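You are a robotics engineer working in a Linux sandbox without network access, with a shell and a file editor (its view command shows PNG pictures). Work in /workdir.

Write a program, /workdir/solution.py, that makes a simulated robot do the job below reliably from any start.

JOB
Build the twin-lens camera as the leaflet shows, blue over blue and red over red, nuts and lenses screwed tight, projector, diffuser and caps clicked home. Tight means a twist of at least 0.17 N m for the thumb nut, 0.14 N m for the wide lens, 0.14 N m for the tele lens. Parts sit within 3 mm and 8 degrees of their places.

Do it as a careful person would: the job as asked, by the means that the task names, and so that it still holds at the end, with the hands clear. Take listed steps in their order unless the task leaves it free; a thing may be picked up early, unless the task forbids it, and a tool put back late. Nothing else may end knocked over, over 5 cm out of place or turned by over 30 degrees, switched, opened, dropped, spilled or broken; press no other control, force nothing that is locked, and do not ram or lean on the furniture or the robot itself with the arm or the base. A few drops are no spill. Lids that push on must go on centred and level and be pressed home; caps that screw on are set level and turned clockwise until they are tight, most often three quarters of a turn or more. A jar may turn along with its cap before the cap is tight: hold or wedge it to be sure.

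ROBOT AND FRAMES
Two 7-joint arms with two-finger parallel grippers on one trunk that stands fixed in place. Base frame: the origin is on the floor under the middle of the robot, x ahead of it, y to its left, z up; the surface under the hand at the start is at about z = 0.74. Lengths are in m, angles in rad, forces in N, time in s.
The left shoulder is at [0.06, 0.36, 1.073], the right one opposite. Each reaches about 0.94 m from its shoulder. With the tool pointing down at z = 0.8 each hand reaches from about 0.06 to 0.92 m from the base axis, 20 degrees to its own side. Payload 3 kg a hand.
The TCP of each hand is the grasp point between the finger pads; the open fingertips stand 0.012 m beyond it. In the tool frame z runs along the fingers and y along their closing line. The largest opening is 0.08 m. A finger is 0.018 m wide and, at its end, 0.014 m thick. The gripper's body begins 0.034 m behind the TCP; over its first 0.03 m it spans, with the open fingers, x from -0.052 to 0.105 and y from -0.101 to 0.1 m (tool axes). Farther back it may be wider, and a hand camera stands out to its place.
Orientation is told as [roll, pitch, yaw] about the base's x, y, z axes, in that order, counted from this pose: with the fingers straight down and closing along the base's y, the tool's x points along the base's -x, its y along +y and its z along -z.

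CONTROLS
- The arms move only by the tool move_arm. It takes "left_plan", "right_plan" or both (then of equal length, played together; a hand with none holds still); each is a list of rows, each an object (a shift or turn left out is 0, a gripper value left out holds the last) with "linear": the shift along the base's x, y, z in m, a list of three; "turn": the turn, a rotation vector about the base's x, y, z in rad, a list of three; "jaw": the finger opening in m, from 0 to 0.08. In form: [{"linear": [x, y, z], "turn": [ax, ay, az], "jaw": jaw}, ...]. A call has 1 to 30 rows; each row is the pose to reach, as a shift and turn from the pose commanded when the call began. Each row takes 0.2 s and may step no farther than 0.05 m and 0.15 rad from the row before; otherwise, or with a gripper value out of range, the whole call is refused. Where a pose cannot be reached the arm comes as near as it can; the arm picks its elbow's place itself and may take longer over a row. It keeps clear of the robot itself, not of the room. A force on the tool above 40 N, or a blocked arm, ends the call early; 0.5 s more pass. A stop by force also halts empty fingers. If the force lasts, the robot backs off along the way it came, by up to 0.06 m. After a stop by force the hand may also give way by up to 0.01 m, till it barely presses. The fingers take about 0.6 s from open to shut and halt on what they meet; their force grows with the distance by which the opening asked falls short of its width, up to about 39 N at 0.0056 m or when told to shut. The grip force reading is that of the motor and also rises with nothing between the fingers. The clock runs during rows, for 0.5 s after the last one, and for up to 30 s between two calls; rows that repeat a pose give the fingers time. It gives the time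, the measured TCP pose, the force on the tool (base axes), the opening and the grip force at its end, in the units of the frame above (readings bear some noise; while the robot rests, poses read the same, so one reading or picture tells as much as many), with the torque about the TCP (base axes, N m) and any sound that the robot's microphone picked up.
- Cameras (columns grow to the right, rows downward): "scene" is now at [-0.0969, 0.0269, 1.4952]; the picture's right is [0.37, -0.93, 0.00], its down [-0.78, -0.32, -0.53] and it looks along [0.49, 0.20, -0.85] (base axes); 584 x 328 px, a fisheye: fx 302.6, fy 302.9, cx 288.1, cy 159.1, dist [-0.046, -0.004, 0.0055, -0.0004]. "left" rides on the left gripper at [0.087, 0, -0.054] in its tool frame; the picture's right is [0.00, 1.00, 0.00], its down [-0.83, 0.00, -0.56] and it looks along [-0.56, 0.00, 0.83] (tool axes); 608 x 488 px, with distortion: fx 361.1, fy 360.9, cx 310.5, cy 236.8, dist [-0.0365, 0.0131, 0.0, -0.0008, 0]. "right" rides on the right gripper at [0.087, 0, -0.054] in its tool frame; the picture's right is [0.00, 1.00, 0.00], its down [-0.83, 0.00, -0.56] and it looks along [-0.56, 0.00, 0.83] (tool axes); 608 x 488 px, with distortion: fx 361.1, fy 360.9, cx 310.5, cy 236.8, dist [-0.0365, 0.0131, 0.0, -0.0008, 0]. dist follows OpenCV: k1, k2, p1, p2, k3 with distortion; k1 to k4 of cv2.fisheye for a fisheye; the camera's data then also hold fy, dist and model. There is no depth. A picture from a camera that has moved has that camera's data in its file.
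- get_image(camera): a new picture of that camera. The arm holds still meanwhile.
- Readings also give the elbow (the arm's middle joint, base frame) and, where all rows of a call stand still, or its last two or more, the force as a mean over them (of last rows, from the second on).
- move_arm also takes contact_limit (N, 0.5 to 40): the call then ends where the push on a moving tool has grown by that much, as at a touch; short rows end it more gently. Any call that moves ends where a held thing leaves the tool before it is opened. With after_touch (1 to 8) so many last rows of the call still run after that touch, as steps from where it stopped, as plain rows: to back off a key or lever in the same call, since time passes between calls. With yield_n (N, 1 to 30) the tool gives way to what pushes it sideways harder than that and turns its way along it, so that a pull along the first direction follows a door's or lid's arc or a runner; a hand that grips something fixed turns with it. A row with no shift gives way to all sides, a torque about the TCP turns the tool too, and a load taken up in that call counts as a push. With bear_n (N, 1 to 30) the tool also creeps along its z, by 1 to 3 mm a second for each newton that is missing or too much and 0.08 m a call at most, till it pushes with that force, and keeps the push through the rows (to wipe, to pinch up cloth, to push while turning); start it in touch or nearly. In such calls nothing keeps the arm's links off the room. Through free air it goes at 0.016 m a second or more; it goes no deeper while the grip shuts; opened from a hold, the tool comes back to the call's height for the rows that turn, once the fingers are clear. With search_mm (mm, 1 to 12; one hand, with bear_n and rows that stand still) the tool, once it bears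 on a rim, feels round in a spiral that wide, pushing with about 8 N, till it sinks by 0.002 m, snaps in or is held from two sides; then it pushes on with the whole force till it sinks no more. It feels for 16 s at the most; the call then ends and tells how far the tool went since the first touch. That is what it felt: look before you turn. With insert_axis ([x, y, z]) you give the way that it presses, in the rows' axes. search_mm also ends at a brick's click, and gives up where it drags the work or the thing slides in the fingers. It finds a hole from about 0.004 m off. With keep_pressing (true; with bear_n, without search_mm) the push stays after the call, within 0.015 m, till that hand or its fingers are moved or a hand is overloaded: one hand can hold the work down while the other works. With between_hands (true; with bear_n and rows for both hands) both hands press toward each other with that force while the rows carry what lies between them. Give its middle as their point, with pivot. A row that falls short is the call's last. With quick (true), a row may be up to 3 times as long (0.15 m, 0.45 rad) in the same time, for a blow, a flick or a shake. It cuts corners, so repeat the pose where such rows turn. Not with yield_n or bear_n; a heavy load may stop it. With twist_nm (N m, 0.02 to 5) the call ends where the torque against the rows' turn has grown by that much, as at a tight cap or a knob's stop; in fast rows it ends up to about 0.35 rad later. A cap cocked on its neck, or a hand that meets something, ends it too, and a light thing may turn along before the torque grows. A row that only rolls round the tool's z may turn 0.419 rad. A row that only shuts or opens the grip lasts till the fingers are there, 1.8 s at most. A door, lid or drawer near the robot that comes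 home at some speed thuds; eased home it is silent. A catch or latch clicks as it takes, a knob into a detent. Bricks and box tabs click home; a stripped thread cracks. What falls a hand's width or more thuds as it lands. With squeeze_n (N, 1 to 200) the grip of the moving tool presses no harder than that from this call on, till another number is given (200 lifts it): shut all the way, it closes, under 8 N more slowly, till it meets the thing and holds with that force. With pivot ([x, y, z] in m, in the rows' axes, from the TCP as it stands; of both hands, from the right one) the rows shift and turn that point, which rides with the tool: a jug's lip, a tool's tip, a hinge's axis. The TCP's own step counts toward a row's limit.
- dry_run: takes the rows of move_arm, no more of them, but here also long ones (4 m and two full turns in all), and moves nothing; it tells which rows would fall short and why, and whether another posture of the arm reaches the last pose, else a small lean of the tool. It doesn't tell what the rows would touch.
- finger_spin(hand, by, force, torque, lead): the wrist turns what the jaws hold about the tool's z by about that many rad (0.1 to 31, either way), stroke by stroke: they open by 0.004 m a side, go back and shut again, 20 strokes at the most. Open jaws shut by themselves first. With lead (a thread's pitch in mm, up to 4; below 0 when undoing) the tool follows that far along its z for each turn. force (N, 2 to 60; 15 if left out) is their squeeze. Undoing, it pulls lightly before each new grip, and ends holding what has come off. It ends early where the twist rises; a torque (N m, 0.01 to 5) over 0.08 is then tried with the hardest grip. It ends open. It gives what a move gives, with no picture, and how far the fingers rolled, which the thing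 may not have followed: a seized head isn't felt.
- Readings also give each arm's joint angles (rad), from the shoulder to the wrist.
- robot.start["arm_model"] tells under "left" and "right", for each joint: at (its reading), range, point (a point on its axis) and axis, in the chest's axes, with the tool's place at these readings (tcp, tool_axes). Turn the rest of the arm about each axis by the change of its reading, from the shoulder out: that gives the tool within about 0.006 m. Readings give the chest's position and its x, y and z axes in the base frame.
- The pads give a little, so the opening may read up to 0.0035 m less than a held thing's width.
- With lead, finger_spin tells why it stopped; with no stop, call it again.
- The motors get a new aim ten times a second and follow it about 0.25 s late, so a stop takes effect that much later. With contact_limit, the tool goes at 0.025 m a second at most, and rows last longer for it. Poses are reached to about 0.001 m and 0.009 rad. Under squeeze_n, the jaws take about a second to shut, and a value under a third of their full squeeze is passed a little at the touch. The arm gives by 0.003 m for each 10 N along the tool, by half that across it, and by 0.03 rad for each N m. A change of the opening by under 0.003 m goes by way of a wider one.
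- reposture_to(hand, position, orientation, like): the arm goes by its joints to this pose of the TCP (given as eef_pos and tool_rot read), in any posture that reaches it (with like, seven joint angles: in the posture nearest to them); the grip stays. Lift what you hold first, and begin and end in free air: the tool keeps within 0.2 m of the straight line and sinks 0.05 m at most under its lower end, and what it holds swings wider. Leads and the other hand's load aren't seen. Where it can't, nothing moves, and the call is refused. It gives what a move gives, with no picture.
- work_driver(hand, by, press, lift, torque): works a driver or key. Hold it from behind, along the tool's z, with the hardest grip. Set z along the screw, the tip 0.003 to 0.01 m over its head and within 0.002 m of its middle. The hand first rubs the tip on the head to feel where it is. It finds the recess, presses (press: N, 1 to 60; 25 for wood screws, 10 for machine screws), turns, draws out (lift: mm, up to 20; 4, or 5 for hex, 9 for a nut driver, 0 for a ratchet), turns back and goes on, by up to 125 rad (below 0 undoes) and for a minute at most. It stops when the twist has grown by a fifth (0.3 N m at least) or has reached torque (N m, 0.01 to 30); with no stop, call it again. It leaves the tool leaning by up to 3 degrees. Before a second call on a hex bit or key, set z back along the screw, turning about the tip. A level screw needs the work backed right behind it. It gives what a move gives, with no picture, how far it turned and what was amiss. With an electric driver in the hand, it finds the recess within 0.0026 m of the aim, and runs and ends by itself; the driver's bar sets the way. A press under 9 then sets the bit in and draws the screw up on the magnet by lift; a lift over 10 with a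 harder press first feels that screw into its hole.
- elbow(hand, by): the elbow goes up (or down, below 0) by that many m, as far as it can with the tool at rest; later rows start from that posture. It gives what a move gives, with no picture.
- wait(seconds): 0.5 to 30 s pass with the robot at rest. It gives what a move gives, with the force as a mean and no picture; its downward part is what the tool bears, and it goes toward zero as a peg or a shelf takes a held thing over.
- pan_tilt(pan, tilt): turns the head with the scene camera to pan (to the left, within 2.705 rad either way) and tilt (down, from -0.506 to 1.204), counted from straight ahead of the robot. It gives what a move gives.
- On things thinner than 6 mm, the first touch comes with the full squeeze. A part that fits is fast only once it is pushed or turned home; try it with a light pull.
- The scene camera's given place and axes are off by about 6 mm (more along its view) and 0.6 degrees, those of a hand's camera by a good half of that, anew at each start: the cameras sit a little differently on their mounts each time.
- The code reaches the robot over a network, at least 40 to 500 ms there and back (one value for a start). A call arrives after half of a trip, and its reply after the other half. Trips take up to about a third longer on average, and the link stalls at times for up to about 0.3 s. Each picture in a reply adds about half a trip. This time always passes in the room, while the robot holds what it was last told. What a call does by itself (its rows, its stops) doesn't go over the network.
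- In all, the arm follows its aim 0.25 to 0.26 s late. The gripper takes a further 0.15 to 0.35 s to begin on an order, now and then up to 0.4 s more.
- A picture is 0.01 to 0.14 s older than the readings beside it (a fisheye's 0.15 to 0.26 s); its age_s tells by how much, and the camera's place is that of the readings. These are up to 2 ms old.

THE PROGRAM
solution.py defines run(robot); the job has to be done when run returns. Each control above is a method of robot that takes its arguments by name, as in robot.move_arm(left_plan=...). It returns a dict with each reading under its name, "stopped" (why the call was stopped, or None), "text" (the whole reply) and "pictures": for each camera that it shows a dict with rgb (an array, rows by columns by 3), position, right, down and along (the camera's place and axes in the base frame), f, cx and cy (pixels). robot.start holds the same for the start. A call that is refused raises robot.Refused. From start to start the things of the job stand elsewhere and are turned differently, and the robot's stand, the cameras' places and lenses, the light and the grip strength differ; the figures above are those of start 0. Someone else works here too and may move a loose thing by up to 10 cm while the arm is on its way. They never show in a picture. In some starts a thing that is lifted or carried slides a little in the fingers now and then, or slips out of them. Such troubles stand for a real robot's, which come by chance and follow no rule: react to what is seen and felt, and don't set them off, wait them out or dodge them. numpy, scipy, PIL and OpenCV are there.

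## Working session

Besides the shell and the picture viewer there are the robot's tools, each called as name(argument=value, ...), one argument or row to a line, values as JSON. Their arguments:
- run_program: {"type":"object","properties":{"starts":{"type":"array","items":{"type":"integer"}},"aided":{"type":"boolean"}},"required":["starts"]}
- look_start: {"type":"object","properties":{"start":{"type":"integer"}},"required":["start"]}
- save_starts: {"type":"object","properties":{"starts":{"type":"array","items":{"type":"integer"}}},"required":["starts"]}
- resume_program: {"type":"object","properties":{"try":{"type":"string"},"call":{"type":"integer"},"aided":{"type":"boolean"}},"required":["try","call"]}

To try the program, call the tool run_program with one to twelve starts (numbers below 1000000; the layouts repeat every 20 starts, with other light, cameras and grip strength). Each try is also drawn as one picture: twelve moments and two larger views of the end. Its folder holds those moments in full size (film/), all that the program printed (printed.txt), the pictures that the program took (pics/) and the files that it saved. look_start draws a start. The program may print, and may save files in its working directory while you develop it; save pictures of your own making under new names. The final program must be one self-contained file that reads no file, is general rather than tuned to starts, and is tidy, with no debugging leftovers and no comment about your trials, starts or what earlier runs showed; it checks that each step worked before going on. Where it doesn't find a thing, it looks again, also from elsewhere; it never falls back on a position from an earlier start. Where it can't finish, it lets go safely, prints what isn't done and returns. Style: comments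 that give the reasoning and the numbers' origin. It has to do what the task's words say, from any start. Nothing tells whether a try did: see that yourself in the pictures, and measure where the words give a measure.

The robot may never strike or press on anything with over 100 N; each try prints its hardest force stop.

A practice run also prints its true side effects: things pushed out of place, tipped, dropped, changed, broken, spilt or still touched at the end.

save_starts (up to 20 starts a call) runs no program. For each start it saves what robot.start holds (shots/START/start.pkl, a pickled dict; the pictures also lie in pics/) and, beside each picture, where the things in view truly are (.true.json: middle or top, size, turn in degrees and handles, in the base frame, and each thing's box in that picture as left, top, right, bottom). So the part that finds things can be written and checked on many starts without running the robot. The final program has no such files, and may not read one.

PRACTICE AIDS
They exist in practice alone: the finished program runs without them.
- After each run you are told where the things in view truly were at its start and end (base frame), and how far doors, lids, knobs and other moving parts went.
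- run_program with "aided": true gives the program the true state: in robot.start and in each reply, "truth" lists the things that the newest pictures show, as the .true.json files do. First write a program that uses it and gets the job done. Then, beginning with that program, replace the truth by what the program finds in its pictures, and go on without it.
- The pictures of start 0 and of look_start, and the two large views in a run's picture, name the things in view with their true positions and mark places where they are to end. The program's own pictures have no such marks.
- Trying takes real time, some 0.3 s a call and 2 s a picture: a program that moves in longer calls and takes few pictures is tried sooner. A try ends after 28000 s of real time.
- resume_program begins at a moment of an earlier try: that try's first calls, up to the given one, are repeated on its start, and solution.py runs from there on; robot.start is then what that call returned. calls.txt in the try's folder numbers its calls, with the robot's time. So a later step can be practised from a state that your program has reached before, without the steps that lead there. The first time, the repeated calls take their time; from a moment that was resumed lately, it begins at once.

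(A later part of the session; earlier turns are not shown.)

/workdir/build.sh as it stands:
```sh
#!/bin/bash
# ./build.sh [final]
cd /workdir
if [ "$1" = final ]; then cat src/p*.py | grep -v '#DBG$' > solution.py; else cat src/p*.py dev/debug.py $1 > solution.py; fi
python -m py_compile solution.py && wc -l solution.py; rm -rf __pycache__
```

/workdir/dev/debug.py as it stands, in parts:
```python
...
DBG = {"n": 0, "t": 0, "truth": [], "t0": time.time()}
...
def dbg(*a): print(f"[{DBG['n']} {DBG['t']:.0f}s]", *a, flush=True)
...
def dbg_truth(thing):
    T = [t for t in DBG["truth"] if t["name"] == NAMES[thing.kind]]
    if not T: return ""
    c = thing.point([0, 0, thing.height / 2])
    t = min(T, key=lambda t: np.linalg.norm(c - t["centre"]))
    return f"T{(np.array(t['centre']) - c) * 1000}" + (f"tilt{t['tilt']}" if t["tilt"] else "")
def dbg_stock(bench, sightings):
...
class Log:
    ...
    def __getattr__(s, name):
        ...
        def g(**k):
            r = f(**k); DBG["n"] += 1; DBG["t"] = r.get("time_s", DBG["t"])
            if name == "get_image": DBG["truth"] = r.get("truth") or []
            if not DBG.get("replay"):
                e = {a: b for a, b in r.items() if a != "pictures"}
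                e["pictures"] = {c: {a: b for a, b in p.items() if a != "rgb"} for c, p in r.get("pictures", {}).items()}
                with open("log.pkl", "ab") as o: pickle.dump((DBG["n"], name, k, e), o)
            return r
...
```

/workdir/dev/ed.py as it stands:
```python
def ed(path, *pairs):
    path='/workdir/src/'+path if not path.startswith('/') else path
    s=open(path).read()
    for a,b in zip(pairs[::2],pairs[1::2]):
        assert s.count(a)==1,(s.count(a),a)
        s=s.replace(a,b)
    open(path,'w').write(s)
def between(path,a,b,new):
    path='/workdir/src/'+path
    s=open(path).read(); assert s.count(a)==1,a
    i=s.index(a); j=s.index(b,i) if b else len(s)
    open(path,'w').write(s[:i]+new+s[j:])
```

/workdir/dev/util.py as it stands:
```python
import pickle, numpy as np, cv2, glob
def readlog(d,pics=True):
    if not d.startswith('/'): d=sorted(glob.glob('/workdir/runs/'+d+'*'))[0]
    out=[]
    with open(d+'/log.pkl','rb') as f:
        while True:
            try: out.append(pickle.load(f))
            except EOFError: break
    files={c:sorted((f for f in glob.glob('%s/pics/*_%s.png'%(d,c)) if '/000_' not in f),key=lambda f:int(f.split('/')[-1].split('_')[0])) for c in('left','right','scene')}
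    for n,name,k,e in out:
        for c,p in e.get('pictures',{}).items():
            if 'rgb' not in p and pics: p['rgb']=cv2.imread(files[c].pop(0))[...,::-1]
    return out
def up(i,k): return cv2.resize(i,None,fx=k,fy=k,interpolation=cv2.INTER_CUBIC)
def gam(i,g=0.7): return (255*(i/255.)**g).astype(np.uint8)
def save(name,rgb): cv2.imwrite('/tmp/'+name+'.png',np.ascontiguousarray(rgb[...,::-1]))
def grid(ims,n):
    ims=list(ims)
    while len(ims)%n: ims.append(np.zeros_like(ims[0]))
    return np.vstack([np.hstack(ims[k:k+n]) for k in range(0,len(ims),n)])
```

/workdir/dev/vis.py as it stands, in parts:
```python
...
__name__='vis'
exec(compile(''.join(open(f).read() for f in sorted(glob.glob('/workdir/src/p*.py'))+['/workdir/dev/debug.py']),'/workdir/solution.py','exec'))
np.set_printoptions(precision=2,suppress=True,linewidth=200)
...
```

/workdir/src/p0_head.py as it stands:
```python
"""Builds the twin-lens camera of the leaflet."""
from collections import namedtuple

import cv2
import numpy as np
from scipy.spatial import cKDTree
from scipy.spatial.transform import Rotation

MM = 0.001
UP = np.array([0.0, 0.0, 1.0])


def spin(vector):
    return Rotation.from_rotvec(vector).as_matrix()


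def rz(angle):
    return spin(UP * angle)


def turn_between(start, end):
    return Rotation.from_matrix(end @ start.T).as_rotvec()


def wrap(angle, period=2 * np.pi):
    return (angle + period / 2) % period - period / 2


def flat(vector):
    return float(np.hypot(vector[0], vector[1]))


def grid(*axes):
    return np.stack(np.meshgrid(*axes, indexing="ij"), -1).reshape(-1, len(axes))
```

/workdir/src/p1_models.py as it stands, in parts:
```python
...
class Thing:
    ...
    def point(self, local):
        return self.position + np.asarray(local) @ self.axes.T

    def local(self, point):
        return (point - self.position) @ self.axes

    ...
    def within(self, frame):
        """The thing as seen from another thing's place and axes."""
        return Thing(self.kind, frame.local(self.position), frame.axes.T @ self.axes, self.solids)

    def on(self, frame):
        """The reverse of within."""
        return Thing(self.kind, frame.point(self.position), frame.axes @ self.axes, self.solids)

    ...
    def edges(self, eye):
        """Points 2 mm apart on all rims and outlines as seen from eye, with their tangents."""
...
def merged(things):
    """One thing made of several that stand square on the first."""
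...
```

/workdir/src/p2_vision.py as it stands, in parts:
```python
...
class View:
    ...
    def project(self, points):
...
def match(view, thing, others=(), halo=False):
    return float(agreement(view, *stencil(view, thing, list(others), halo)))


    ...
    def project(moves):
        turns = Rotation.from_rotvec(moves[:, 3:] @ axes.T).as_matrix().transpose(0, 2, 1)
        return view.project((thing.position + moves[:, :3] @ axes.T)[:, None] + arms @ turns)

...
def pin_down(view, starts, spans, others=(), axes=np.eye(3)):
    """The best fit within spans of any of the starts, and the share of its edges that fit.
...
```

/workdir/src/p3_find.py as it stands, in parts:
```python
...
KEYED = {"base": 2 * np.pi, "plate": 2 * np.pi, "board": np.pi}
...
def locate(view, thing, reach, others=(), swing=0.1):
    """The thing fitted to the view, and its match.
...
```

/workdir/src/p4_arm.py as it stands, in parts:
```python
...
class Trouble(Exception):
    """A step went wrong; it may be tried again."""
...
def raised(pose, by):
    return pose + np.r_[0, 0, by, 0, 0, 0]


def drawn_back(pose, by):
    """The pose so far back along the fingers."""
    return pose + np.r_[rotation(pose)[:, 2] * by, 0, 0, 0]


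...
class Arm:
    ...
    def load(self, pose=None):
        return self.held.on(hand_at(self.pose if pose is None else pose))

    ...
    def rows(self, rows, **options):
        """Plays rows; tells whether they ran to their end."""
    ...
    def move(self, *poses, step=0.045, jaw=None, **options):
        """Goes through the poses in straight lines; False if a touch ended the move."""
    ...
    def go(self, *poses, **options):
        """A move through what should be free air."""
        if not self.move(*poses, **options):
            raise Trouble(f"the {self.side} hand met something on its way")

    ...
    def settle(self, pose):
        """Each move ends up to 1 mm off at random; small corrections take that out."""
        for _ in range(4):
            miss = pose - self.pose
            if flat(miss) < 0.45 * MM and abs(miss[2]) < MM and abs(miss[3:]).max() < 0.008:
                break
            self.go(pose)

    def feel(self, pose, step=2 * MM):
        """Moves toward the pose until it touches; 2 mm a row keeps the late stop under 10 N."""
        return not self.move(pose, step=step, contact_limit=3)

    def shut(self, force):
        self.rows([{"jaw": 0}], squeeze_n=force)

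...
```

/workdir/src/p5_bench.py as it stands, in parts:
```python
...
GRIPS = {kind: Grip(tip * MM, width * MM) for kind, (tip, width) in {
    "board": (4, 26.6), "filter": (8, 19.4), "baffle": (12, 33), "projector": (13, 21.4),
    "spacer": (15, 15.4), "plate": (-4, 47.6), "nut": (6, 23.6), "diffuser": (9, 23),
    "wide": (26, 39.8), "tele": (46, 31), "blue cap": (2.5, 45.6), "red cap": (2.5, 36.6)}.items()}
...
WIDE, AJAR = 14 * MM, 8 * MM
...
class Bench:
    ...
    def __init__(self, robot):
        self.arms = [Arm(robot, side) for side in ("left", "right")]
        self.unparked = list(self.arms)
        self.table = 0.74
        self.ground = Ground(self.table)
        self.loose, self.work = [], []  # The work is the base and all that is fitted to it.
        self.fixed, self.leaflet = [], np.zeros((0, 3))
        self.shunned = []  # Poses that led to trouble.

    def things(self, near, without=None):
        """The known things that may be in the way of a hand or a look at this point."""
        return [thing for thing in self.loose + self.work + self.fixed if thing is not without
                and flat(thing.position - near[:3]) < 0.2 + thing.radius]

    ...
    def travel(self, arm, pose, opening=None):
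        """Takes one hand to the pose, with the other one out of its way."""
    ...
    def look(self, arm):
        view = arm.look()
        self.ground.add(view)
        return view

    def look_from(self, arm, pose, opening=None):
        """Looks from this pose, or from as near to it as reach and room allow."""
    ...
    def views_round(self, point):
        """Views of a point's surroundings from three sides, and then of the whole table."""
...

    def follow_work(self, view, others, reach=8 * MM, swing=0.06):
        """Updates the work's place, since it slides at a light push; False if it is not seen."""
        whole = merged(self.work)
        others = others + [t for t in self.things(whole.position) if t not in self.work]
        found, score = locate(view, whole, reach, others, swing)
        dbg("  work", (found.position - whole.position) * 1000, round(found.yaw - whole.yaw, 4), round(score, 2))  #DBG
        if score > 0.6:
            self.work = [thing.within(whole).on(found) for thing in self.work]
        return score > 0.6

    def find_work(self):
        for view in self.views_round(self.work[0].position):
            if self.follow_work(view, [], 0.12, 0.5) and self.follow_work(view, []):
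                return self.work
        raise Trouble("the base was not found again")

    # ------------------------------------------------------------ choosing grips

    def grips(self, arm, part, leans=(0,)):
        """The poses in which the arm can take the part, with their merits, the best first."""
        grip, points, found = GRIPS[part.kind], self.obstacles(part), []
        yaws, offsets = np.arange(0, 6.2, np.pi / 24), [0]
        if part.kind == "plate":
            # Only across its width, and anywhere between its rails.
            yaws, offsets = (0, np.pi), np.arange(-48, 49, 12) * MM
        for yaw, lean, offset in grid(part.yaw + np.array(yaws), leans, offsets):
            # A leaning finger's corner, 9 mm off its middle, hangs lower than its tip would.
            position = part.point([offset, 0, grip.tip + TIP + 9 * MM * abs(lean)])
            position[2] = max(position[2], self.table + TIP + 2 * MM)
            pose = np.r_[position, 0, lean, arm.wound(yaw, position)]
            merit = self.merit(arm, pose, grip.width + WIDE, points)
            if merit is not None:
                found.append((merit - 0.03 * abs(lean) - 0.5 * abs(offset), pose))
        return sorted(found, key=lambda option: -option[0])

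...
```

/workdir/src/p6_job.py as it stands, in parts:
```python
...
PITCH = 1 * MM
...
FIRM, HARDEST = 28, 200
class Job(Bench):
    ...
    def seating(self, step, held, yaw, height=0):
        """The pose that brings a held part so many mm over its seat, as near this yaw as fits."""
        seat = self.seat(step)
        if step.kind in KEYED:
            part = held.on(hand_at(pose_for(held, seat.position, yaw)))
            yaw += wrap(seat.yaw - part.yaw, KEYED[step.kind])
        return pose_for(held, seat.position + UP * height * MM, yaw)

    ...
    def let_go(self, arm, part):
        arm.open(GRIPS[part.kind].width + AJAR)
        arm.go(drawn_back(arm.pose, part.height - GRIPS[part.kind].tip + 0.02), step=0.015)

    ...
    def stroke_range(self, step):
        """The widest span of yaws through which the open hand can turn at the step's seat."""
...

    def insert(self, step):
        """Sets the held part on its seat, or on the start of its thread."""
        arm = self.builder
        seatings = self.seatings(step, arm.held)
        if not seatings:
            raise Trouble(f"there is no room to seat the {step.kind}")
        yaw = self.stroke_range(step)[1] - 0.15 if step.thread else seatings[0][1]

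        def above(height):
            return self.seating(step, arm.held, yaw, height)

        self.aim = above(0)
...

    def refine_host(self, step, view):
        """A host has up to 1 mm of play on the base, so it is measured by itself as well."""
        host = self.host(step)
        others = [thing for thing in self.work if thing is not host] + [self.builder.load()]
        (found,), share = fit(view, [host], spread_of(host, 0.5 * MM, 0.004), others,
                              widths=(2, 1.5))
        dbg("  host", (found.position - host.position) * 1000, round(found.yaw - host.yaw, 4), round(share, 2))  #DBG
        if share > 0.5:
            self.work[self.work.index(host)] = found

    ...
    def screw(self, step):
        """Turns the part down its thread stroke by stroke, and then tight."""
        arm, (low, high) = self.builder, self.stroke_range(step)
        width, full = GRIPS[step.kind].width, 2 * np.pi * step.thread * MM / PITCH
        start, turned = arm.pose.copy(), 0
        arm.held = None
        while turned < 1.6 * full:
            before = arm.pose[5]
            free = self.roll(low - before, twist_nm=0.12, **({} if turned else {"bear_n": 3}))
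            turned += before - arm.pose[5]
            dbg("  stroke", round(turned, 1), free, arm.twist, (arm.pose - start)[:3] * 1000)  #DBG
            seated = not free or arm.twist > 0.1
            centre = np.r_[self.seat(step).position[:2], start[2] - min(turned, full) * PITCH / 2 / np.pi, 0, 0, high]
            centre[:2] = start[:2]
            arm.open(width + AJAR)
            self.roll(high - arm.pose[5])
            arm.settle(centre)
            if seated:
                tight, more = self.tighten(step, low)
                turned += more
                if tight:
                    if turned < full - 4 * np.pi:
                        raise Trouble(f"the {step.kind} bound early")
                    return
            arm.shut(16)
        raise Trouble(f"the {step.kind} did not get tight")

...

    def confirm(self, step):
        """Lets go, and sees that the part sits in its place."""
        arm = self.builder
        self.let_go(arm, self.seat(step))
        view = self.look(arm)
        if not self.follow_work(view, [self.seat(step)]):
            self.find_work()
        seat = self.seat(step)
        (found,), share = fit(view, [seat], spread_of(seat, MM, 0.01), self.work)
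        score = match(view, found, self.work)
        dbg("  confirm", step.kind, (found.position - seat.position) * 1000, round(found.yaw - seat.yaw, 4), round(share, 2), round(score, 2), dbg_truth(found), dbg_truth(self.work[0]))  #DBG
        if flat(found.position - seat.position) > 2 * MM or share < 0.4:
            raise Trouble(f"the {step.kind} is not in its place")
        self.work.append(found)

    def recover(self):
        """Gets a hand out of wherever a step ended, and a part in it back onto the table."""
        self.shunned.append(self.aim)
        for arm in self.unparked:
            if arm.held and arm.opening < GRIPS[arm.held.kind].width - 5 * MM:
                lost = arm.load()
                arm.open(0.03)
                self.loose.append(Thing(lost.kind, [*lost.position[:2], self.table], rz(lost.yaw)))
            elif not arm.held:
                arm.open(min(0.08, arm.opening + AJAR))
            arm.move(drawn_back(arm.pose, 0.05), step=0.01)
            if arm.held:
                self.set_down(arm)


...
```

View /tmp/a.png

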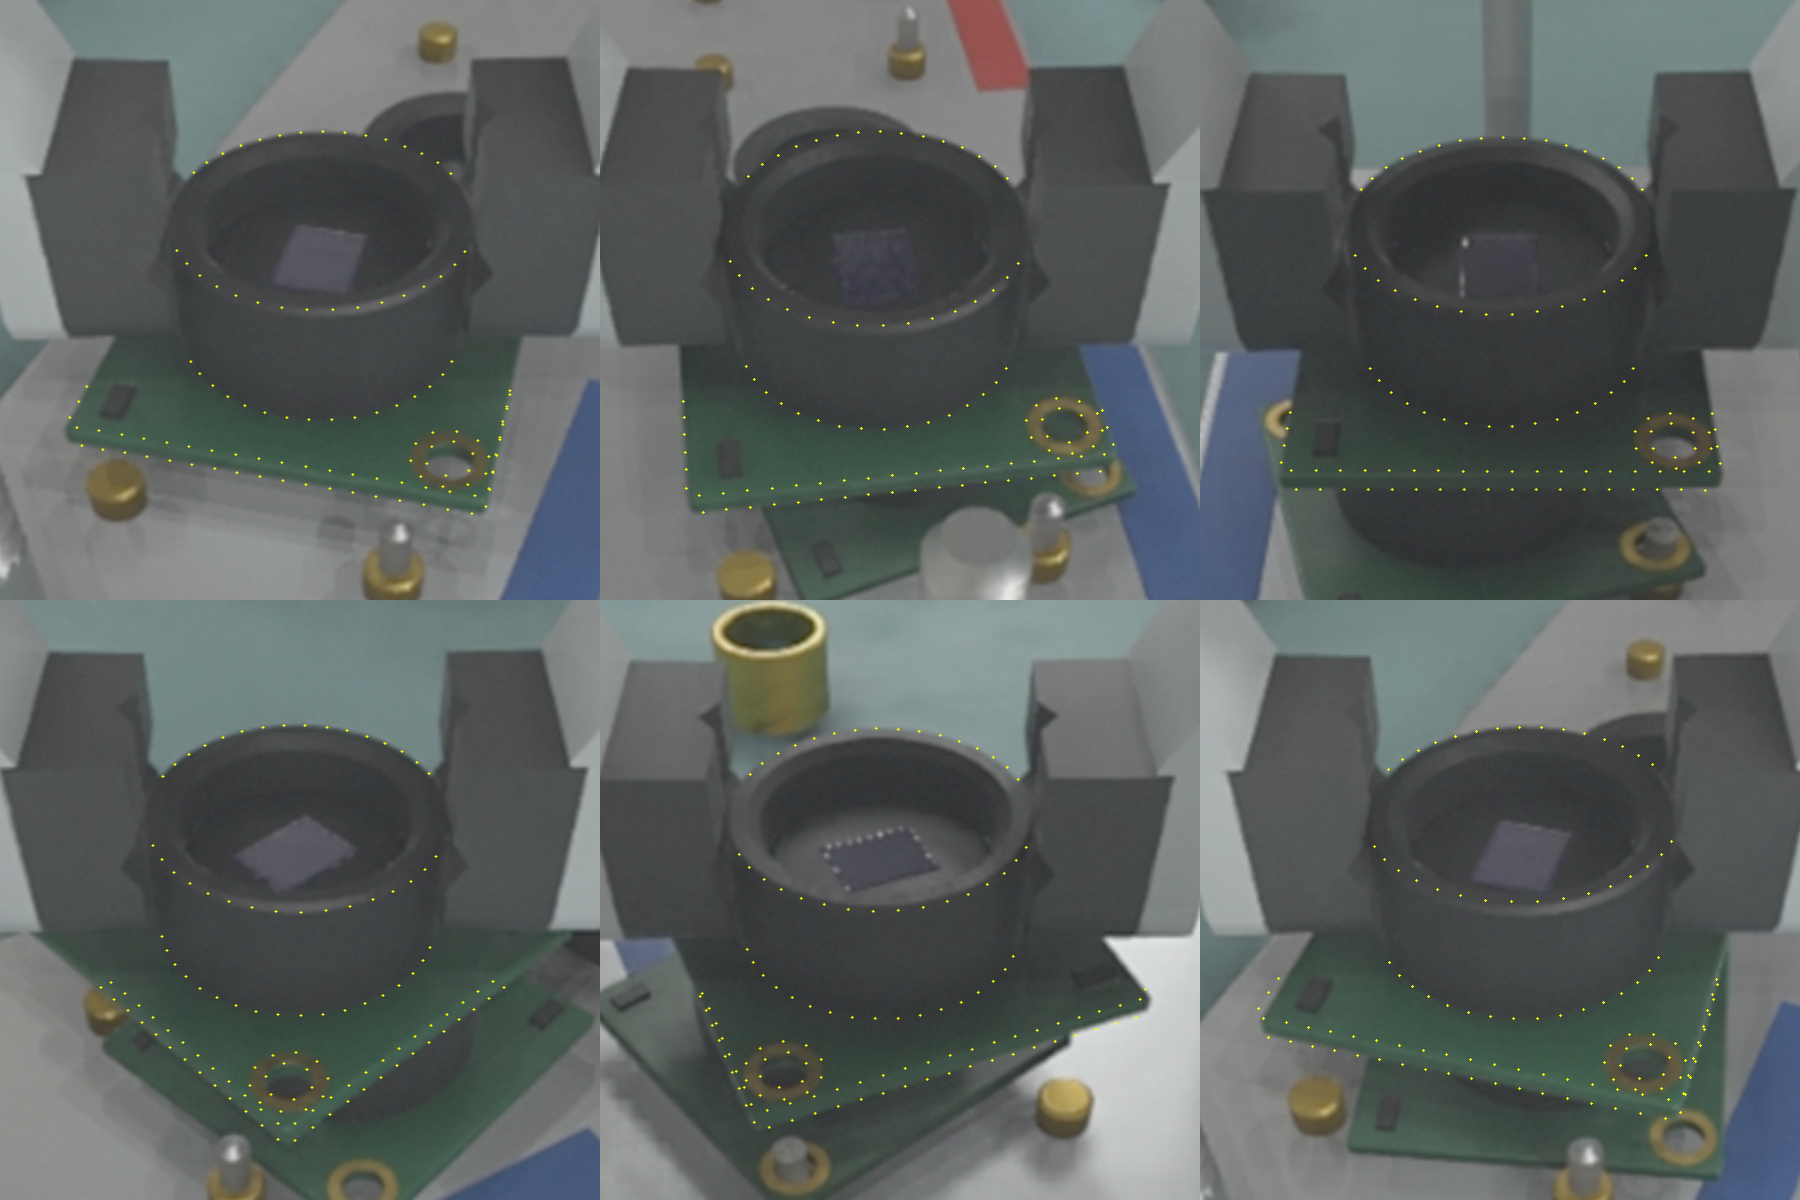

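```bash
cd /workdir/dev && cat > /tmp/t3.py <<'EOF'
import sys; sys.path.insert(0,'/workdir/dev')
from util import *
L=readlog('018',pics=False)
last=None
for n,name,k,e in L:
    if 'left_eef_pos' in e: last=e
    T=[t for t in (e.get('truth') or []) if t['name']=='sensor board']
    if T and n>104 and last['left_opening']<0.045:
        p=np.array(last['left_eef_pos']); t=min(T,key=lambda t:np.linalg.norm(p-t['centre']))
        print(n,name,round(np.degrees(last['left_tool_rot'][2]),1),t['yaw'],t['tilt'],'rel',round((t['yaw']-np.degrees(last['left_tool_rot'][2])+45)%90-45,1),((t['centre']-p)*1000).round(1),last['left_opening'],last['left_grasp_force'])
print(L[120][3].keys()); print(L[120][3].get('truth'))
EOF
python /tmp/t3.py | cut -c1-250
```

```text
106 move_arm -116.8 41.0 0 rel -22.2 [ -3.2   0.8 -54.5] 0.041 0.1
107 wait -116.7 41.0 0 rel -22.3 [ -3.1   0.9 -54.6] 0.041 0.0
108 get_image -116.7 41.0 0 rel -22.3 [ -3.1   0.9 -54.6] 0.041 0.0
109 move_arm -116.7 41.0 0 rel -22.3 [  1.3   0.1 -25.4] 0.041 0.0
110 wait -116.2 41.0 0 rel -22.8 [  1.4  -0.2 -24.9] 0.041 0.1
111 get_image -116.2 41.0 0 rel -22.8 [  1.4  -0.2 -24.9] 0.041 0.1
112 move_arm -116.2 41.0 0 rel -22.8 [  1.2   1.6 -24.8] 0.041 0.0
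113 move_arm -116.2 41.0 0 rel -22.8 [  0.8  -0.4 -24.9] 0.041 0.1
114 move_arm -116.2 41.0 0 rel -22.8 [  1.6   0.4 -24.7] 0.041 0.1
115 move_arm -116.2 41.0 0 rel -22.8 [ -0.1   0.6 -24.6] 0.041 0.1
116 move_arm -116.2 41.0 0 rel -22.8 [  0.3   0.2 -10.6] 0.041 0.0
117 move_arm -116.2 42.0 0 rel -21.8 [  0.3   0.2 -10.5] 0.0258 24.4
118 wait -116.2 42.0 0 rel -21.8 [  0.3   0.2 -10.5] 0.0258 24.1
119 get_image -116.2 42.0 0 rel -21.8 [  0.3   0.2 -10.5] 0.0258 24.1
120 move_arm -116.2 42.0 0 rel -21.8 [ -0.1   0.2 -10. ] 0.0258 23.7
121 move_arm -71.3 95.0 0 rel -13.7 [ -0.2   0.6 -10.6] 0.0257 23.5
122 move_arm -70.9 96.0 0 rel -13.1 [ -0.2   0.2 -10.4] 0.0257 23.4
123 move_arm -71.4 95.0 0 rel -13.6 [  0.2   0.1 -10.4] 0.0257 23.0
124 wait -71.4 95.0 0 rel -13.6 [ -0.1   0.1 -10.7] 0.0257 23.1
125 get_image -71.4 95.0 0 rel -13.6 [ -0.1   0.1 -10.7] 0.0257 23.1
126 move_arm -71.4 95.0 0 rel -13.6 [  0.3   0.2 -10.1] 0.0257 23.3
127 move_arm -70.9 96.0 1 rel -13.1 [ -0.5   0.8 -10.1] 0.0257 23.2
128 move_arm -71.4 95.0 1 rel -13.6 [ -0.2  -0.2 -10.5] 0.0257 23.4
129 move_arm -71.4 95.0 0 rel -13.6 [ -0.5  -0.1 -10.3] 0.0257 23.1
130 move_arm -71.4 95.0 0 rel -13.6 [ -0.4   0.6 -10.3] 0.0257 23.6
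131 move_arm -67.2 98.0 10 rel -14.8 [ 0.1 -0.9 -9.1] 0.0257 23.7
132 move_arm -67.2 99.0 7 rel -13.8 [  0.1  -0.9 -10.1] 0.0346 0.2
133 move_arm -67.2 99.0 7 rel -13.8 [  3.3  -3.2 -37. ] 0.0346 0.0
134 wait -67.2 99.0 7 rel -13.8 [  3.5  -3.2 -37.7] 0.0346 0.0
135 get_image -67.2 99.0 7 rel -13.8 [  3.5  -3.2 -37.7] 0.0346 0.0
136 move_arm -67.2 99.0 7 rel -13.8 [  3.5  -3.2 -37.7] 0.0427 0.0
137 move_arm -67.2 99.0 7 rel -13.8 [  3.5  -3.  -88.7] 0.0427 0.0
138 move_arm -53.4 134.0 0 rel 7.4 [ -2.3   2.9 -52.6] 0.0409 0.0
139 wait -53.6 134.0 0 rel 7.6 [ -2.3   3.4 -52.8] 0.0409 0.0
140 get_image -53.6 134.0 0 rel 7.6 [ -2.3   3.4 -52.8] 0.0409 0.0
141 move_arm -53.6 134.0 0 rel 7.6 [ -0.4  -0.6 -26. ] 0.0409 0.1
142 wait -53.6 134.0 0 rel 7.6 [ -0.6  -0.7 -26.1] 0.0409 0.1
143 get_image -53.6 134.0 0 rel 7.6 [ -0.6  -0.7 -26.1] 0.0409 0.1
144 move_arm -53.6 134.0 0 rel 7.6 [ -1.3   0.1 -24.4] 0.0409 0.1
145 move_arm -53.6 134.0 0 rel 7.6 [ -1.2   0.1 -24.4] 0.0409 0.1
146 move_arm -53.6 134.0 0 rel 7.6 [ -0.6  -0.4 -25.1] 0.0409 0.0
147 move_arm -53.6 134.0 0 rel 7.6 [  0.    0.2 -25.1] 0.0409 0.2
148 move_arm -53.6 134.0 0 rel 7.6 [-0.6  1.  -8. ] 0.0409 0.0
149 move_arm -53.6 134.0 0 rel 7.6 [ -0.7  -0.3 -10.2] 0.0409 0.0
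150 move_arm -53.6 134.0 0 rel 7.6 [  0.4  -0.2 -10.2] 0.0262 25.5
151 wait -53.6 134.0 0 rel 7.6 [  0.4  -0.2 -10.2] 0.0262 25.7
152 get_image -53.6 134.0 0 rel 7.6 [  0.4  -0.2 -10.2] 0.0262 25.7
153 move_arm -53.6 134.0 0 rel 7.6 [ -0.3   0.5 -10.5] 0.0262 24.9
154 move_arm -103.4 84.0 0 rel 7.4 [  0.3   0.4 -10. ] 0.0262 25.0
155 move_arm -103.4 84.0 0 rel 7.4 [ 0.1  0.3 -9.8] 0.0262 25.7
156 move_arm -103.4 85.0 4 rel 8.4 [  0.   -0.8 -10. ] 0.0258 25.6
157 wait -103.4 85.0 4 rel 8.4 [ -0.3  -0.5 -10.3] 0.0258 25.5
158 get_image -103.4 85.0 4 rel 8.4 [ -0.3  -0.5 -10.3] 0.0258 25.5
159 move_arm -103.8 85.0 6 rel 8.8 [-0.2 -0.2 -9.7] 0.0258 24.7
160 move_arm -103.3 86.0 7 rel 9.3 [ -0.2  -0.3 -10.4] 0.0258 26.0
161 move_arm -103.7 85.0 8 rel 8.7 [ -0.2  -0.4 -10.2] 0.0258 24.7
162 move_arm -103.7 86.0 8 rel 9.7 [-0.3 -0.3 -8.8] 0.0258 25.2
163 move_arm -103.6 86.0 8 rel 9.6 [-0.4 -0.3 -8. ] 0.0257 24.7
164 move_arm -104.9 85.0 7 rel 9.9 [ 0.7 -0.4 -8.5] 0.0257 24.9
165 move_arm -104.9 85.0 7 rel 9.9 [ 0.1 -0.6 -8.3] 0.0257 24.6
166 move_arm -74.5 116.0 7 rel 10.5 [-0.2 -0.4 -8.4] 0.0257 24.6
167 move_arm -74.1 117.0 6 rel 11.1 [-0.3  0.  -8.6] 0.0257 24.9
168 move_arm -74.1 117.0 0 rel 11.1 [ -0.4   1.  -10.6] 0.0349 0.0
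169 move_arm -74.1 117.0 0 rel 11.1 [  0.   -0.6 -40. ] 0.0349 0.0
170 move_arm -66.6 117.0 0 rel 3.6 [ -0.1   1.3 -55.8] 0.0406 0.1
171 wait -66.7 117.0 0 rel 3.7 [  0.    1.4 -55.6] 0.0406 0.1
172 get_image -66.7 117.0 0 rel 3.7 [  0.    1.4 -55.6] 0.0406 0.1
173 move_arm -63.5 117.0 0 rel 0.5 [  0.1   1.5 -26. ] 0.0406 0.1
174 wait -63.6 117.0 0 rel 0.6 [  0.    1.6 -26.1] 0.0406 0.0
175 get_image -63.6 117.0 0 rel 0.6 [  0.    1.6 -26.1] 0.0406 0.0
176 move_arm -63.1 117.0 0 rel 0.1 [ -0.1   1.2 -23.6] 0.0406 0.2
177 move_arm -63.6 117.0 0 rel 0.6 [ -0.7  -0.4 -24.2] 0.0406 0.0
178 move_arm -63.2 117.0 0 rel 0.2 [ -0.2   1.2 -24.3] 0.0406 0.2
179 move_arm -63.2 117.0 0 rel 0.2 [  0.1   0.4 -24.2] 0.0406 0.1
180 move_arm -63.2 117.0 0 rel 0.2 [  0.3   0.1 -12. ] 0.0406 0.1
181 move_arm -63.8 117.0 0 rel 0.8 [-0.9  1.9 -8.2] 0.0406 0.0
182 move_arm -63.2 117.0 0 rel 0.2 [ -1.1   0.1 -10.5] 0.0406 0.1
183 move_arm -63.2 117.0 0 rel 0.2 [ 0.2  1.2 -8.7] 0.0406 0.1
184 move_arm -63.6 117.0 0 rel 0.6 [-1.1  0.4 -9.9] 0.0406 0.0
185 move_arm -63.6 117.0 0 rel 0.6 [ 0.1  0.3 -9.7] 0.0264 25.0
186 wait -63.5 117.0 0 rel 0.5 [ 0.1  0.2 -9.7] 0.0264 25.3
187 get_image -63.5 117.0 0 rel 0.5 [ 0.1  0.2 -9.7] 0.0264 25.3
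188 move_arm -63.5 117.0 0 rel 0.5 [ 0.3  0.2 -9.1] 0.0264 25.3
189 move_arm 83.5 -96.0 0 rel 0.5 [ 0.  -0.2 -9.4] 0.0264 25.0
190 move_arm 84.0 -96.0 0 rel 0.0 [ 0.   0.1 -9.3] 0.0264 25.3
191 move_arm 84.1 -96.0 1 rel -0.1 [-0.3 -0.6 -9.6] 0.0264 25.6
192 wait 84.1 -96.0 1 rel -0.1 [-0.3 -0.6 -9.5] 0.0264 24.7
193 get_image 84.1 -96.0 1 rel -0.1 [-0.3 -0.6 -9.5] 0.0264 24.7
194 move_arm 84.1 -96.0 2 rel -0.1 [ 0.4 -0.3 -9.9] 0.0264 25.2
195 move_arm 84.2 -96.0 7 rel -0.2 [-0.6 -0.9 -9.1] 0.0262 25.2
196 move_arm 84.1 -96.0 8 rel -0.1 [ 0.2 -0.1 -9.1] 0.0262 25.9
197 move_arm 83.9 -96.0 7 rel 0.1 [ 0.2 -0.6 -8.8] 0.0262 25.8
198 move_arm 83.9 -96.0 8 rel 0.1 [ 0.2 -0.3 -7.9] 0.0262 25.9
199 move_arm 83.0 -97.0 7 rel 0.0 [ 0.1  0.  -8.3] 0.0262 26.0
200 move_arm 83.0 -97.0 7 rel -0.0 [ 0.4  0.  -8.6] 0.0262 25.9
201 move_arm -74.3 106.0 8 rel 0.3 [ 0.3  0.3 -8.7] 0.0262 25.7
202 move_arm -74.6 106.0 7 rel 0.6 [ 0.2  0.6 -8.6] 0.0262 25.9
203 move_arm -74.6 106.0 0 rel 0.6 [  0.2  -0.3 -10.5] 0.0345 0.0
204 move_arm -74.6 106.0 0 rel 0.6 [  0.   -0.2 -38.3] 0.0345 0.0
205 move_arm -14.4 106.0 0 rel 30.4 [ -0.5   0.4 -58.4] 0.0402 0.1
206 move_arm -14.6 106.0 0 rel 30.6 [  0.2  -0.9 -53.5] 0.0402 0.1
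207 wait -14.6 106.0 0 rel 30.6 [  0.3  -0.8 -53.5] 0.0402 0.0
208 get_image -14.6 106.0 0 rel 30.6 [  0.3  -0.8 -53.5] 0.0402 0.0
209 move_arm -14.6 106.0 0 rel 30.6 [ -0.6   0.6 -24.5] 0.0402 0.0
210 wait -14.6 106.0 0 rel 30.6 [ -0.9   0.5 -24.2] 0.0402 0.0
211 get_image -14.6 106.0 0 rel 30.6 [ -0.9   0.5 -24.2] 0.0402 0.0
212 move_arm -14.1 106.0 0 rel 30.1 [ -0.5  -0.1 -25.3] 0.0402 0.1
213 move_arm -14.6 106.0 0 rel 30.6 [  0.1  -0.3 -10.6] 0.0402 0.0
214 move_arm -14.6 106.0 0 rel 30.6 [  0.1  -0.1 -10.4] 0.0262 24.0
215 wait -14.6 106.0 0 rel 30.6 [  0.1  -0.1 -10.4] 0.0262 24.2
216 get_image -14.6 106.0 0 rel 30.6 [  0.1  -0.1 -10.4] 0.0262 24.2
217 move_arm -14.6 106.0 0 rel 30.6 [  0.2  -0.5 -10.8] 0.0262 24.7
218 move_arm -36.2 97.0 0 rel 43.2 [  0.3  -0.7 -10.7] 0.0258 22.3
219 move_arm -36.1 98.0 0 rel 44.1 [  0.4  -0.7 -10.2] 0.026 22.3
220 move_arm -36.6 97.0 0 rel 43.6 [ -0.3   0.  -11. ] 0.026 22.4
221 wait -36.6 97.0 0 rel 43.6 [ -0.3   0.  -11. ] 0.026 22.3
222 get_image -36.6 97.0 0 rel 43.6 [ -0.3   0.  -11. ] 0.026 22.3
223 move_arm -36.2 97.0 1 rel 43.2 [ -0.5  -0.3 -10.5] 0.026 22.1
224 move_arm -36.1 97.0 4 rel 43.1 [ 0.2 -0.5 -9.6] 0.0259 22.3
225 move_arm -36.5 97.0 5 rel 43.5 [ 0.  -0.4 -8.5] 0.0261 23.3
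226 move_arm -36.4 98.0 4 rel 44.4 [ 0.   0.  -8.5] 0.0261 23.7
227 move_arm -36.4 98.0 4 rel 44.4 [ 0.3  0.1 -8.9] 0.026 23.2
228 move_arm -36.8 97.0 4 rel 43.8 [-0.6  0.2 -8.3] 0.026 22.6
229 move_arm -36.8 97.0 3 rel 43.8 [ 0.3  0.2 -8.5] 0.0259 22.1
230 move_arm -74.5 60.0 4 rel 44.5 [-0.4 -0.2 -8.5] 0.0256 22.7
231 move_arm -74.4 60.0 3 rel 44.4 [ 0.   0.6 -8.3] 0.0256 22.3
232 move_arm -74.4 60.0 0 rel 44.4 [ 0.   0.6 -9.3] 0.0344 0.1
233 move_arm -74.5 60.0 0 rel 44.5 [ -0.5   0.1 -40.4] 0.0344 0.1
234 move_arm -66.2 60.0 0 rel 36.2 [ -0.1   1.1 -54.4] 0.0408 0.1
235 wait -66.4 60.0 0 rel 36.4 [ -0.1   1.4 -54.6] 0.0408 0.1
236 get_image -66.4 60.0 0 rel 36.4 [ -0.1   1.4 -54.6] 0.0408 0.1
237 move_arm -52.4 60.0 0 rel 22.4 [ -1.2  -0.1 -22.8] 0.0408 0.0
238 wait -52.5 60.0 0 rel 22.5 [ -1.4  -0.2 -22.4] 0.0408 0.1
239 get_image -52.5 60.0 0 rel 22.5 [ -1.4  -0.2 -22.4] 0.0408 0.1
240 move_arm -52.5 60.0 0 rel 22.5 [ -0.6   0.5 -25.1] 0.0408 0.0
241 move_arm -52.7 60.0 0 rel 22.7 [ -1.2   1.  -10. ] 0.0408 0.1
242 move_arm -52.6 60.0 0 rel 22.6 [ -0.2   0.2 -10.1] 0.0408 0.0
243 move_arm -52.1 60.0 0 rel 22.1 [ -0.2   0.2 -10.1] 0.0408 0.0
244 move_arm -52.6 60.0 0 rel 22.6 [-0.5  0.9 -9.1] 0.0408 0.0
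245 move_arm -52.7 60.0 0 rel 22.7 [  0.    0.3 -10. ] 0.0408 0.1
246 move_arm -52.6 60.0 0 rel 22.6 [-0.1  0.1 -9.9] 0.0258 25.1
247 wait -52.6 60.0 0 rel 22.6 [-0.1  0.1 -9.9] 0.0258 24.5
248 get_image -52.6 60.0 0 rel 22.6 [-0.1  0.1 -9.9] 0.0258 24.5
249 move_arm -52.6 60.0 0 rel 22.6 [-0.3  0.  -9.9] 0.0258 24.2
250 move_arm 151.3 -96.0 0 rel 22.7 [  0.1  -0.3 -10.1] 0.0258 24.4
251 reposture_to 151.4 -96.0 0 rel 22.6 [ -0.1  -0.1 -10. ] 0.0258 23.9
252 move_arm 151.3 -96.0 0 rel 22.7 [  0.4   0.1 -10.4] 0.0258 24.4
253 move_arm 151.3 -96.0 0 rel 22.7 [ -0.2   0.2 -10.1] 0.0258 24.2
254 wait 151.3 -96.0 0 rel 22.7 [ -0.3   0.1 -10.1] 0.0258 24.3
255 get_image 151.3 -96.0 0 rel 22.7 [ -0.3   0.1 -10.1] 0.0258 24.3
256 move_arm 151.8 -96.0 1 rel 22.2 [-0.4  0.3 -9.7] 0.0258 25.2
257 move_arm 151.8 -97.0 3 rel 21.2 [-0.5  0.  -9.7] 0.0258 24.9
258 move_arm 152.1 -98.0 4 rel 19.9 [-0.6  0.3 -8.7] 0.0261 25.0
259 move_arm 151.8 -98.0 3 rel 20.2 [-0.5 -0.2 -8.4] 0.026 25.0
260 move_arm 151.7 -98.0 2 rel 20.3 [-0.4 -0.2 -7.4] 0.0261 24.2
261 move_arm 150.6 -99.0 2 rel 20.4 [-0.4 -0.2 -8.3] 0.0261 23.8
262 move_arm 151.6 -98.0 2 rel 20.4 [ 0.   0.5 -8.2] 0.0261 24.3
263 move_arm -74.4 36.0 2 rel 20.4 [ 0.4 -0.4 -8.1] 0.0262 24.1
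264 move_arm -73.9 36.0 1 rel 19.9 [ 0.3 -0.6 -8.3] 0.0259 24.3
265 move_arm -73.9 36.0 0 rel 19.9 [ 0.8 -1.2 -8.3] 0.0351 0.0
266 move_arm -73.9 36.0 0 rel 19.9 [  0.3  -1.3 -39.8] 0.0351 0.1
267 move_arm -118.8 36.0 0 rel -25.2 [  0.7   0.1 -53.5] 0.0411 0.1
268 wait -118.8 36.0 0 rel -25.2 [  0.8   0.3 -54.1] 0.0411 0.0
269 get_image -118.8 36.0 0 rel -25.2 [  0.8   0.3 -54.1] 0.0411 0.0
270 move_arm -121.6 36.0 0 rel -22.4 [ -0.5  -0.4 -24.5] 0.0411 0.1
271 wait -121.6 36.0 0 rel -22.4 [ -0.3  -0.3 -24.6] 0.0411 0.1
272 get_image -121.6 36.0 0 rel -22.4 [ -0.3  -0.3 -24.6] 0.0411 0.1
273 move_arm -121.6 36.0 0 rel -22.4 [  1.   -0.2 -24.6] 0.0411 0.1
274 move_arm -122.0 36.0 0 rel -22.0 [ 0.5 -1.2 -9.9] 0.0411 0.0
275 move_arm -121.5 36.0 0 rel -22.5 [  0.8   0.4 -10.1] 0.0411 0.0
276 move_arm -121.5 36.0 0 rel -22.5 [ 1.3  0.3 -9.1] 0.0411 0.0
277 move_arm -122.0 36.0 0 rel -22.0 [  0.3  -0.6 -10.2] 0.0411 0.0
278 move_arm -121.5 36.0 0 rel -22.5 [  1.5   0.  -10.1] 0.0411 0.0
279 move_arm -121.5 36.0 0 rel -22.5 [  0.5   1.1 -10.1] 0.026 25.3
280 wait -121.5 36.0 0 rel -22.5 [  0.5   1.1 -10.1] 0.026 25.2
281 get_image -121.5 36.0 0 rel -22.5 [  0.5   1.1 -10.1] 0.026 25.2
282 move_arm -121.5 36.0 0 rel -22.5 [ 0.9  0.7 -9.7] 0.026 24.8
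283 move_arm -73.0 91.0 0 rel -16.0 [ -0.9   1.  -10.4] 0.0255 22.8
284 move_arm -73.2 91.0 0 rel -15.8 [ -0.7   1.4 -10.3] 0.0255 23.8
285 move_arm -72.6 91.0 0 rel -16.4 [ -0.9   0.6 -10.2] 0.0255 23.7
286 wait -72.6 91.0 0 rel -16.4 [ -0.9   0.6 -10.2] 0.0255 23.5
287 get_image -72.6 91.0 0 rel -16.4 [ -0.9   0.6 -10.2] 0.0255 23.5
288 move_arm -74.1 90.0 2 rel -15.9 [  0.1   1.1 -10.3] 0.0256 23.5
289 move_arm -73.7 90.0 6 rel -16.3 [-0.2  0.6 -9.7] 0.0256 24.0
290 move_arm -73.6 90.0 7 rel -16.4 [-0.2  0.4 -9.2] 0.0256 24.5
291 move_arm -74.1 89.0 7 rel -16.9 [-0.2  0.7 -9.2] 0.0256 24.4
292 move_arm -74.1 89.0 7 rel -16.9 [-0.2  0.8 -9.5] 0.0256 24.3
293 move_arm -74.5 89.0 7 rel -16.5 [-0.2  0.7 -9.1] 0.0256 24.2
294 move_arm -74.5 89.0 7 rel -16.5 [ 0.   0.4 -8.7] 0.0256 24.0
295 move_arm -74.5 89.0 7 rel -16.5 [-0.6  0.8 -8.6] 0.0256 24.3
296 move_arm -74.5 89.0 7 rel -16.5 [ 0.2  1.1 -9.2] 0.0256 23.6
297 move_arm -74.5 89.0 0 rel -16.5 [  0.2   2.1 -11.2] 0.0348 0.0
298 move_arm -74.5 89.0 0 rel -16.5 [ -0.1   1.8 -41.3] 0.0348 0.0
299 move_arm -89.8 100.0 7 rel 9.8 [ -58.1 -132.9 -314.9] 0.0348 0.1
300 reposture_to -89.7 100.0 7 rel 9.7 [ -57.9 -132.4 -314.8] 0.0348 0.1
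dict_keys(['stopped', 'text', 'time_s', 'left_eef_pos', 'left_tool_rot', 'left_ft_force', 'left_moment', 'left_opening', 'left_grasp_force', 'left_joint angles', 'left_elbow', 'right_eef_pos', 'right_tool_rot', 'right_ft_force', 'right_moment', 'righ
[{'name': 'camera base', 'centre': [0.539, 0.203, 0.771], 'size': [0.226, 0.072, 0.063], 'yaw': -94.0, 'tilt': 0, 'foot_top_z': [0.74, 0.803]}, {'name': 'sensor board', 'centre': [0.54, 0.255, 0.827], 'size': [0.038, 0.038, 0.014], 'yaw': 95.0, 'tilt
```

```bash
cd /workdir/dev && cat > /tmp/e.py <<'EOF'
import sys; sys.path.insert(0,'/workdir/dev')
from ed import *
ed('/workdir/dev/debug.py','''            if name == "get_image": DBG["truth"] = r.get("truth") or []''','''            DBG["truth"] = r.get("truth") or []''',
'''(f"tilt{t['tilt']}" if t["tilt"] else "")''','''(f"tilt{t['tilt']}" if t["tilt"] else "") + (f"yaw{wrap(t['yaw'] - np.degrees(thing.yaw), 90):.0f}" if thing.kind in KEYED else "")''')
between('p5_bench.py','    def follow_work(','    # ------------------------------------------------------------ choosing grips','''    def follow_work(self, view, others, reach=8 * MM, swing=0.06):
        """Updates the work's place, since it slides at a light push; False if it is not seen."""
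        whole = merged(self.work)
        others = others + [t for t in self.things(whole.position) if t not in self.work]
        starts = [whole, locate(view, whole, reach, others, swing)[0]]
        found, share = pin_down(view, starts, (5 * MM, 5 * MM, 0, 0, 0, 0.04), others)
        score = match(view, found, others, halo=True)
        dbg("  work", (found.position - whole.position) * 1000, round(found.yaw - whole.yaw, 4), round(share, 2), round(score, 2), dbg_truth(self.work[0].within(whole).on(found)))  #DBG
        if share < 0.4 or score < 0.6:
            return False
        self.work = [thing.within(whole).on(found) for thing in self.work]
        return True

    def find_work(self):
        for view in self.views_round(self.work[0].position):
            if self.follow_work(view, []) or self.follow_work(view, [], 0.12, 0.5):
                return self.work
        raise Trouble("the base was not found again")

''')
ed('p5_bench.py','''            yaws, offsets = (0, np.pi), np.arange(-48, 49, 12) * MM
''','''            yaws, offsets = (0, np.pi), np.arange(-48, 49, 12) * MM
        elif part.kind == "board":
            # At these angles its barrel is narrowest; at others it turns between the pads.
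            yaws = np.radians(np.arange(15, 360, 30))
''')
between('p6_job.py','    def insert(self, step):','    def refine_host(','''    def line_up(self, step):
        """Brings the held part just over its seat, going by pictures of both; gives the yaw."""
        arm, pose = self.builder, None
        for _ in range(5):
            seatings = self.seatings(step, arm.held)
            if not seatings:
                raise Trouble(f"there is no room to seat the {step.kind}")
            yaw = self.stroke_range(step)[1] - 0.15 if step.thread else seatings[0][1]
            self.aim = self.seating(step, arm.held, yaw)
            if step.kind == "plate":
                # From straight above, the plate hides all of the base.
                aside = rz(yaw) @ (0, 0.06, 0)
                aside *= -np.sign(aside @ (self.aim[:3] - arm.shoulder))
                view = self.look_from(arm, self.aim + np.r_[aside + UP * 0.035, 0, 0, 0])
                if not self.follow_work(view, [arm.load()]):
                    self.find_work()
            self.travel(arm, self.seating(step, arm.held, yaw, step.mouth + 14))
            arm.feel(self.seating(step, arm.held, yaw, step.mouth + 4), 4 * MM)
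            view = self.look(arm)
            self.check_grip(view)
            if step.kind != "plate":
                if not self.follow_work(view, [arm.load()]):
                    self.find_work()
                    continue
                self.refine_host(step, view)
            pose = self.seating(step, arm.held, yaw, step.mouth + 2)
            # After a larger change the picture is taken again.
            if flat(pose - arm.pose) < 3 * MM and abs(pose - arm.pose)[3:].max() < 0.06:
                arm.settle(pose)
                return yaw
        raise Trouble(f"the {step.kind} could not be lined up")

    def insert(self, step):
        """Sets the held part on its seat, or on the start of its thread."""
        arm = self.builder

        def short():
            return (arm.load().position[2] - self.seat(step).position[2]) / MM - step.thread

        for _ in range(3):
            yaw = self.line_up(step)
            dbg("  aim", dbg_truth(arm.load()), dbg_truth(self.work[0]))  #DBG
            arm.heard = ""
            arm.feel(self.seating(step, arm.held, yaw, step.thread - 2))
            dbg("  touch", round(short(), 1), arm.heard, dbg_truth(arm.load()))  #DBG
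            if short() > 1.5:
                arm.rows([{}] * 2, bear_n=8, search_mm=4)
                dbg("  search", round(short(), 1), arm.heard, dbg_truth(arm.load()))  #DBG
            for force in (14, 24):
                if step.click and "snap" not in arm.heard:
                    arm.shut(HARDEST)
                    arm.rows([{}] * 8, bear_n=force)
                    dbg("  press", force, round(short(), 1), arm.heard, dbg_truth(arm.load()))  #DBG
            if "snap" in arm.heard if step.click else short() < 2:
                return
            arm.go(raised(arm.pose, (step.mouth + 8 - step.thread - short()) * MM), step=0.01)
        raise Trouble(f"the {step.kind} did not go in")

    def check_grip(self, view):
        """Measures how the held part has slid or turned between the pads."""
        arm = self.builder
        part = arm.load()
        spans = (4 * MM, 0, 4 * MM, 0, 0.05 if part.kind == "plate" else 0.15,
                 0.3 if part.kind == "board" else 0)
        found, share = pin_down(view, [part], spans, self.work, view.hand.axes)
        dbg("  grip", (found.position - part.position) @ view.hand.axes * 1000, np.degrees(turn_between(part.axes, found.axes) @ view.hand.axes), round(share, 2), round(match(view, found, self.work), 2), dbg_truth(part), dbg_truth(found))  #DBG
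        if share < 0.4:
            raise Trouble(f"the {part.kind} is not well between the fingers")
        # A shift along the line of sight is measured only to 1.5 mm. What shows as less than
        # 2 px is therefore left as it was measured on the table.
        outline = part.edges(view.position)[0]
        if np.percentile(np.hypot(*(view.project(found.point(part.local(outline)))
                                    - view.project(outline)).T), 80) > 2.5:
            dbg("  grip changed")  #DBG
            arm.held = found.within(view.hand)

''')
between('p6_job.py','    def confirm(self, step):','    def recover(self):','''    def confirm(self, step):
        """Lets go, and sees from up to three sides whether the part sits in its place."""
        arm = self.builder
        grip, held = arm.pose.copy(), arm.held
        self.let_go(arm, self.seat(step))
        for view in chain([self.look(arm)], islice(self.views_round(grip[:3]), 2)):
            if self.follow_work(view, [self.seat(step)]):
                seat = self.seat(step)
                spans = 3 * MM, 3 * MM, 0, 0, 0, 0.1 if step.kind in KEYED else 0
                found, share = pin_down(view, [seat], spans, self.work)
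                dbg("  confirm", step.kind, (found.position - seat.position) * 1000, round(found.yaw - seat.yaw, 4), round(share, 2), round(match(view, found, self.work), 2), dbg_truth(found), dbg_truth(seat))  #DBG
                if (share > 0.45 and flat(found.position - seat.position) < 2 * MM
                        and abs(wrap(found.yaw - seat.yaw)) < 0.07):
                    self.work.append(found)
                    return
        if step.click or step.thread:
            # The click or the twist has shown it to be fast; pulling at it would lift the base.
            self.work.append(self.seat(step))
            return
        self.travel(arm, drawn_back(grip, held.height), GRIPS[step.kind].width + WIDE)
        arm.feel(grip, 3 * MM)
        arm.shut(FIRM)
        arm.held = held
        raise Trouble(f"the {step.kind} is not in its place")

''')
ed('p6_job.py','''            centre = np.r_[self.seat(step).position[:2], start[2] - min(turned, full) * PITCH / 2 / np.pi, 0, 0, high]
            centre[:2] = start[:2]
''','''            centre = np.r_[start[:2], start[2] - min(turned, full) * PITCH / 2 / np.pi, 0, 0, high]
''',
'''        self.shunned.append(self.aim)
''','''        if self.aim is not None:
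            self.shunned.append(self.aim)
''',
'''            arm.move(drawn_back(arm.pose, 0.05), step=0.01)
''','''            arm.move(drawn_back(arm.pose, 0.06), step=0.01)
''',
'''        arm, pose = self.builder, None
''','''        arm = self.builder
''')
ed('p5_bench.py','''        self.shunned = []  # Poses that led to trouble.
''','''        self.aim, self.shunned = None, []  # The pose being tried, and those that led to trouble.
''')
ed('p0_head.py','from collections import namedtuple\n','from collections import namedtuple\nfrom itertools import chain, islice\n')
EOF
python /tmp/e.py && cd .. && ./build.sh
```

```text
1519 solution.py
```

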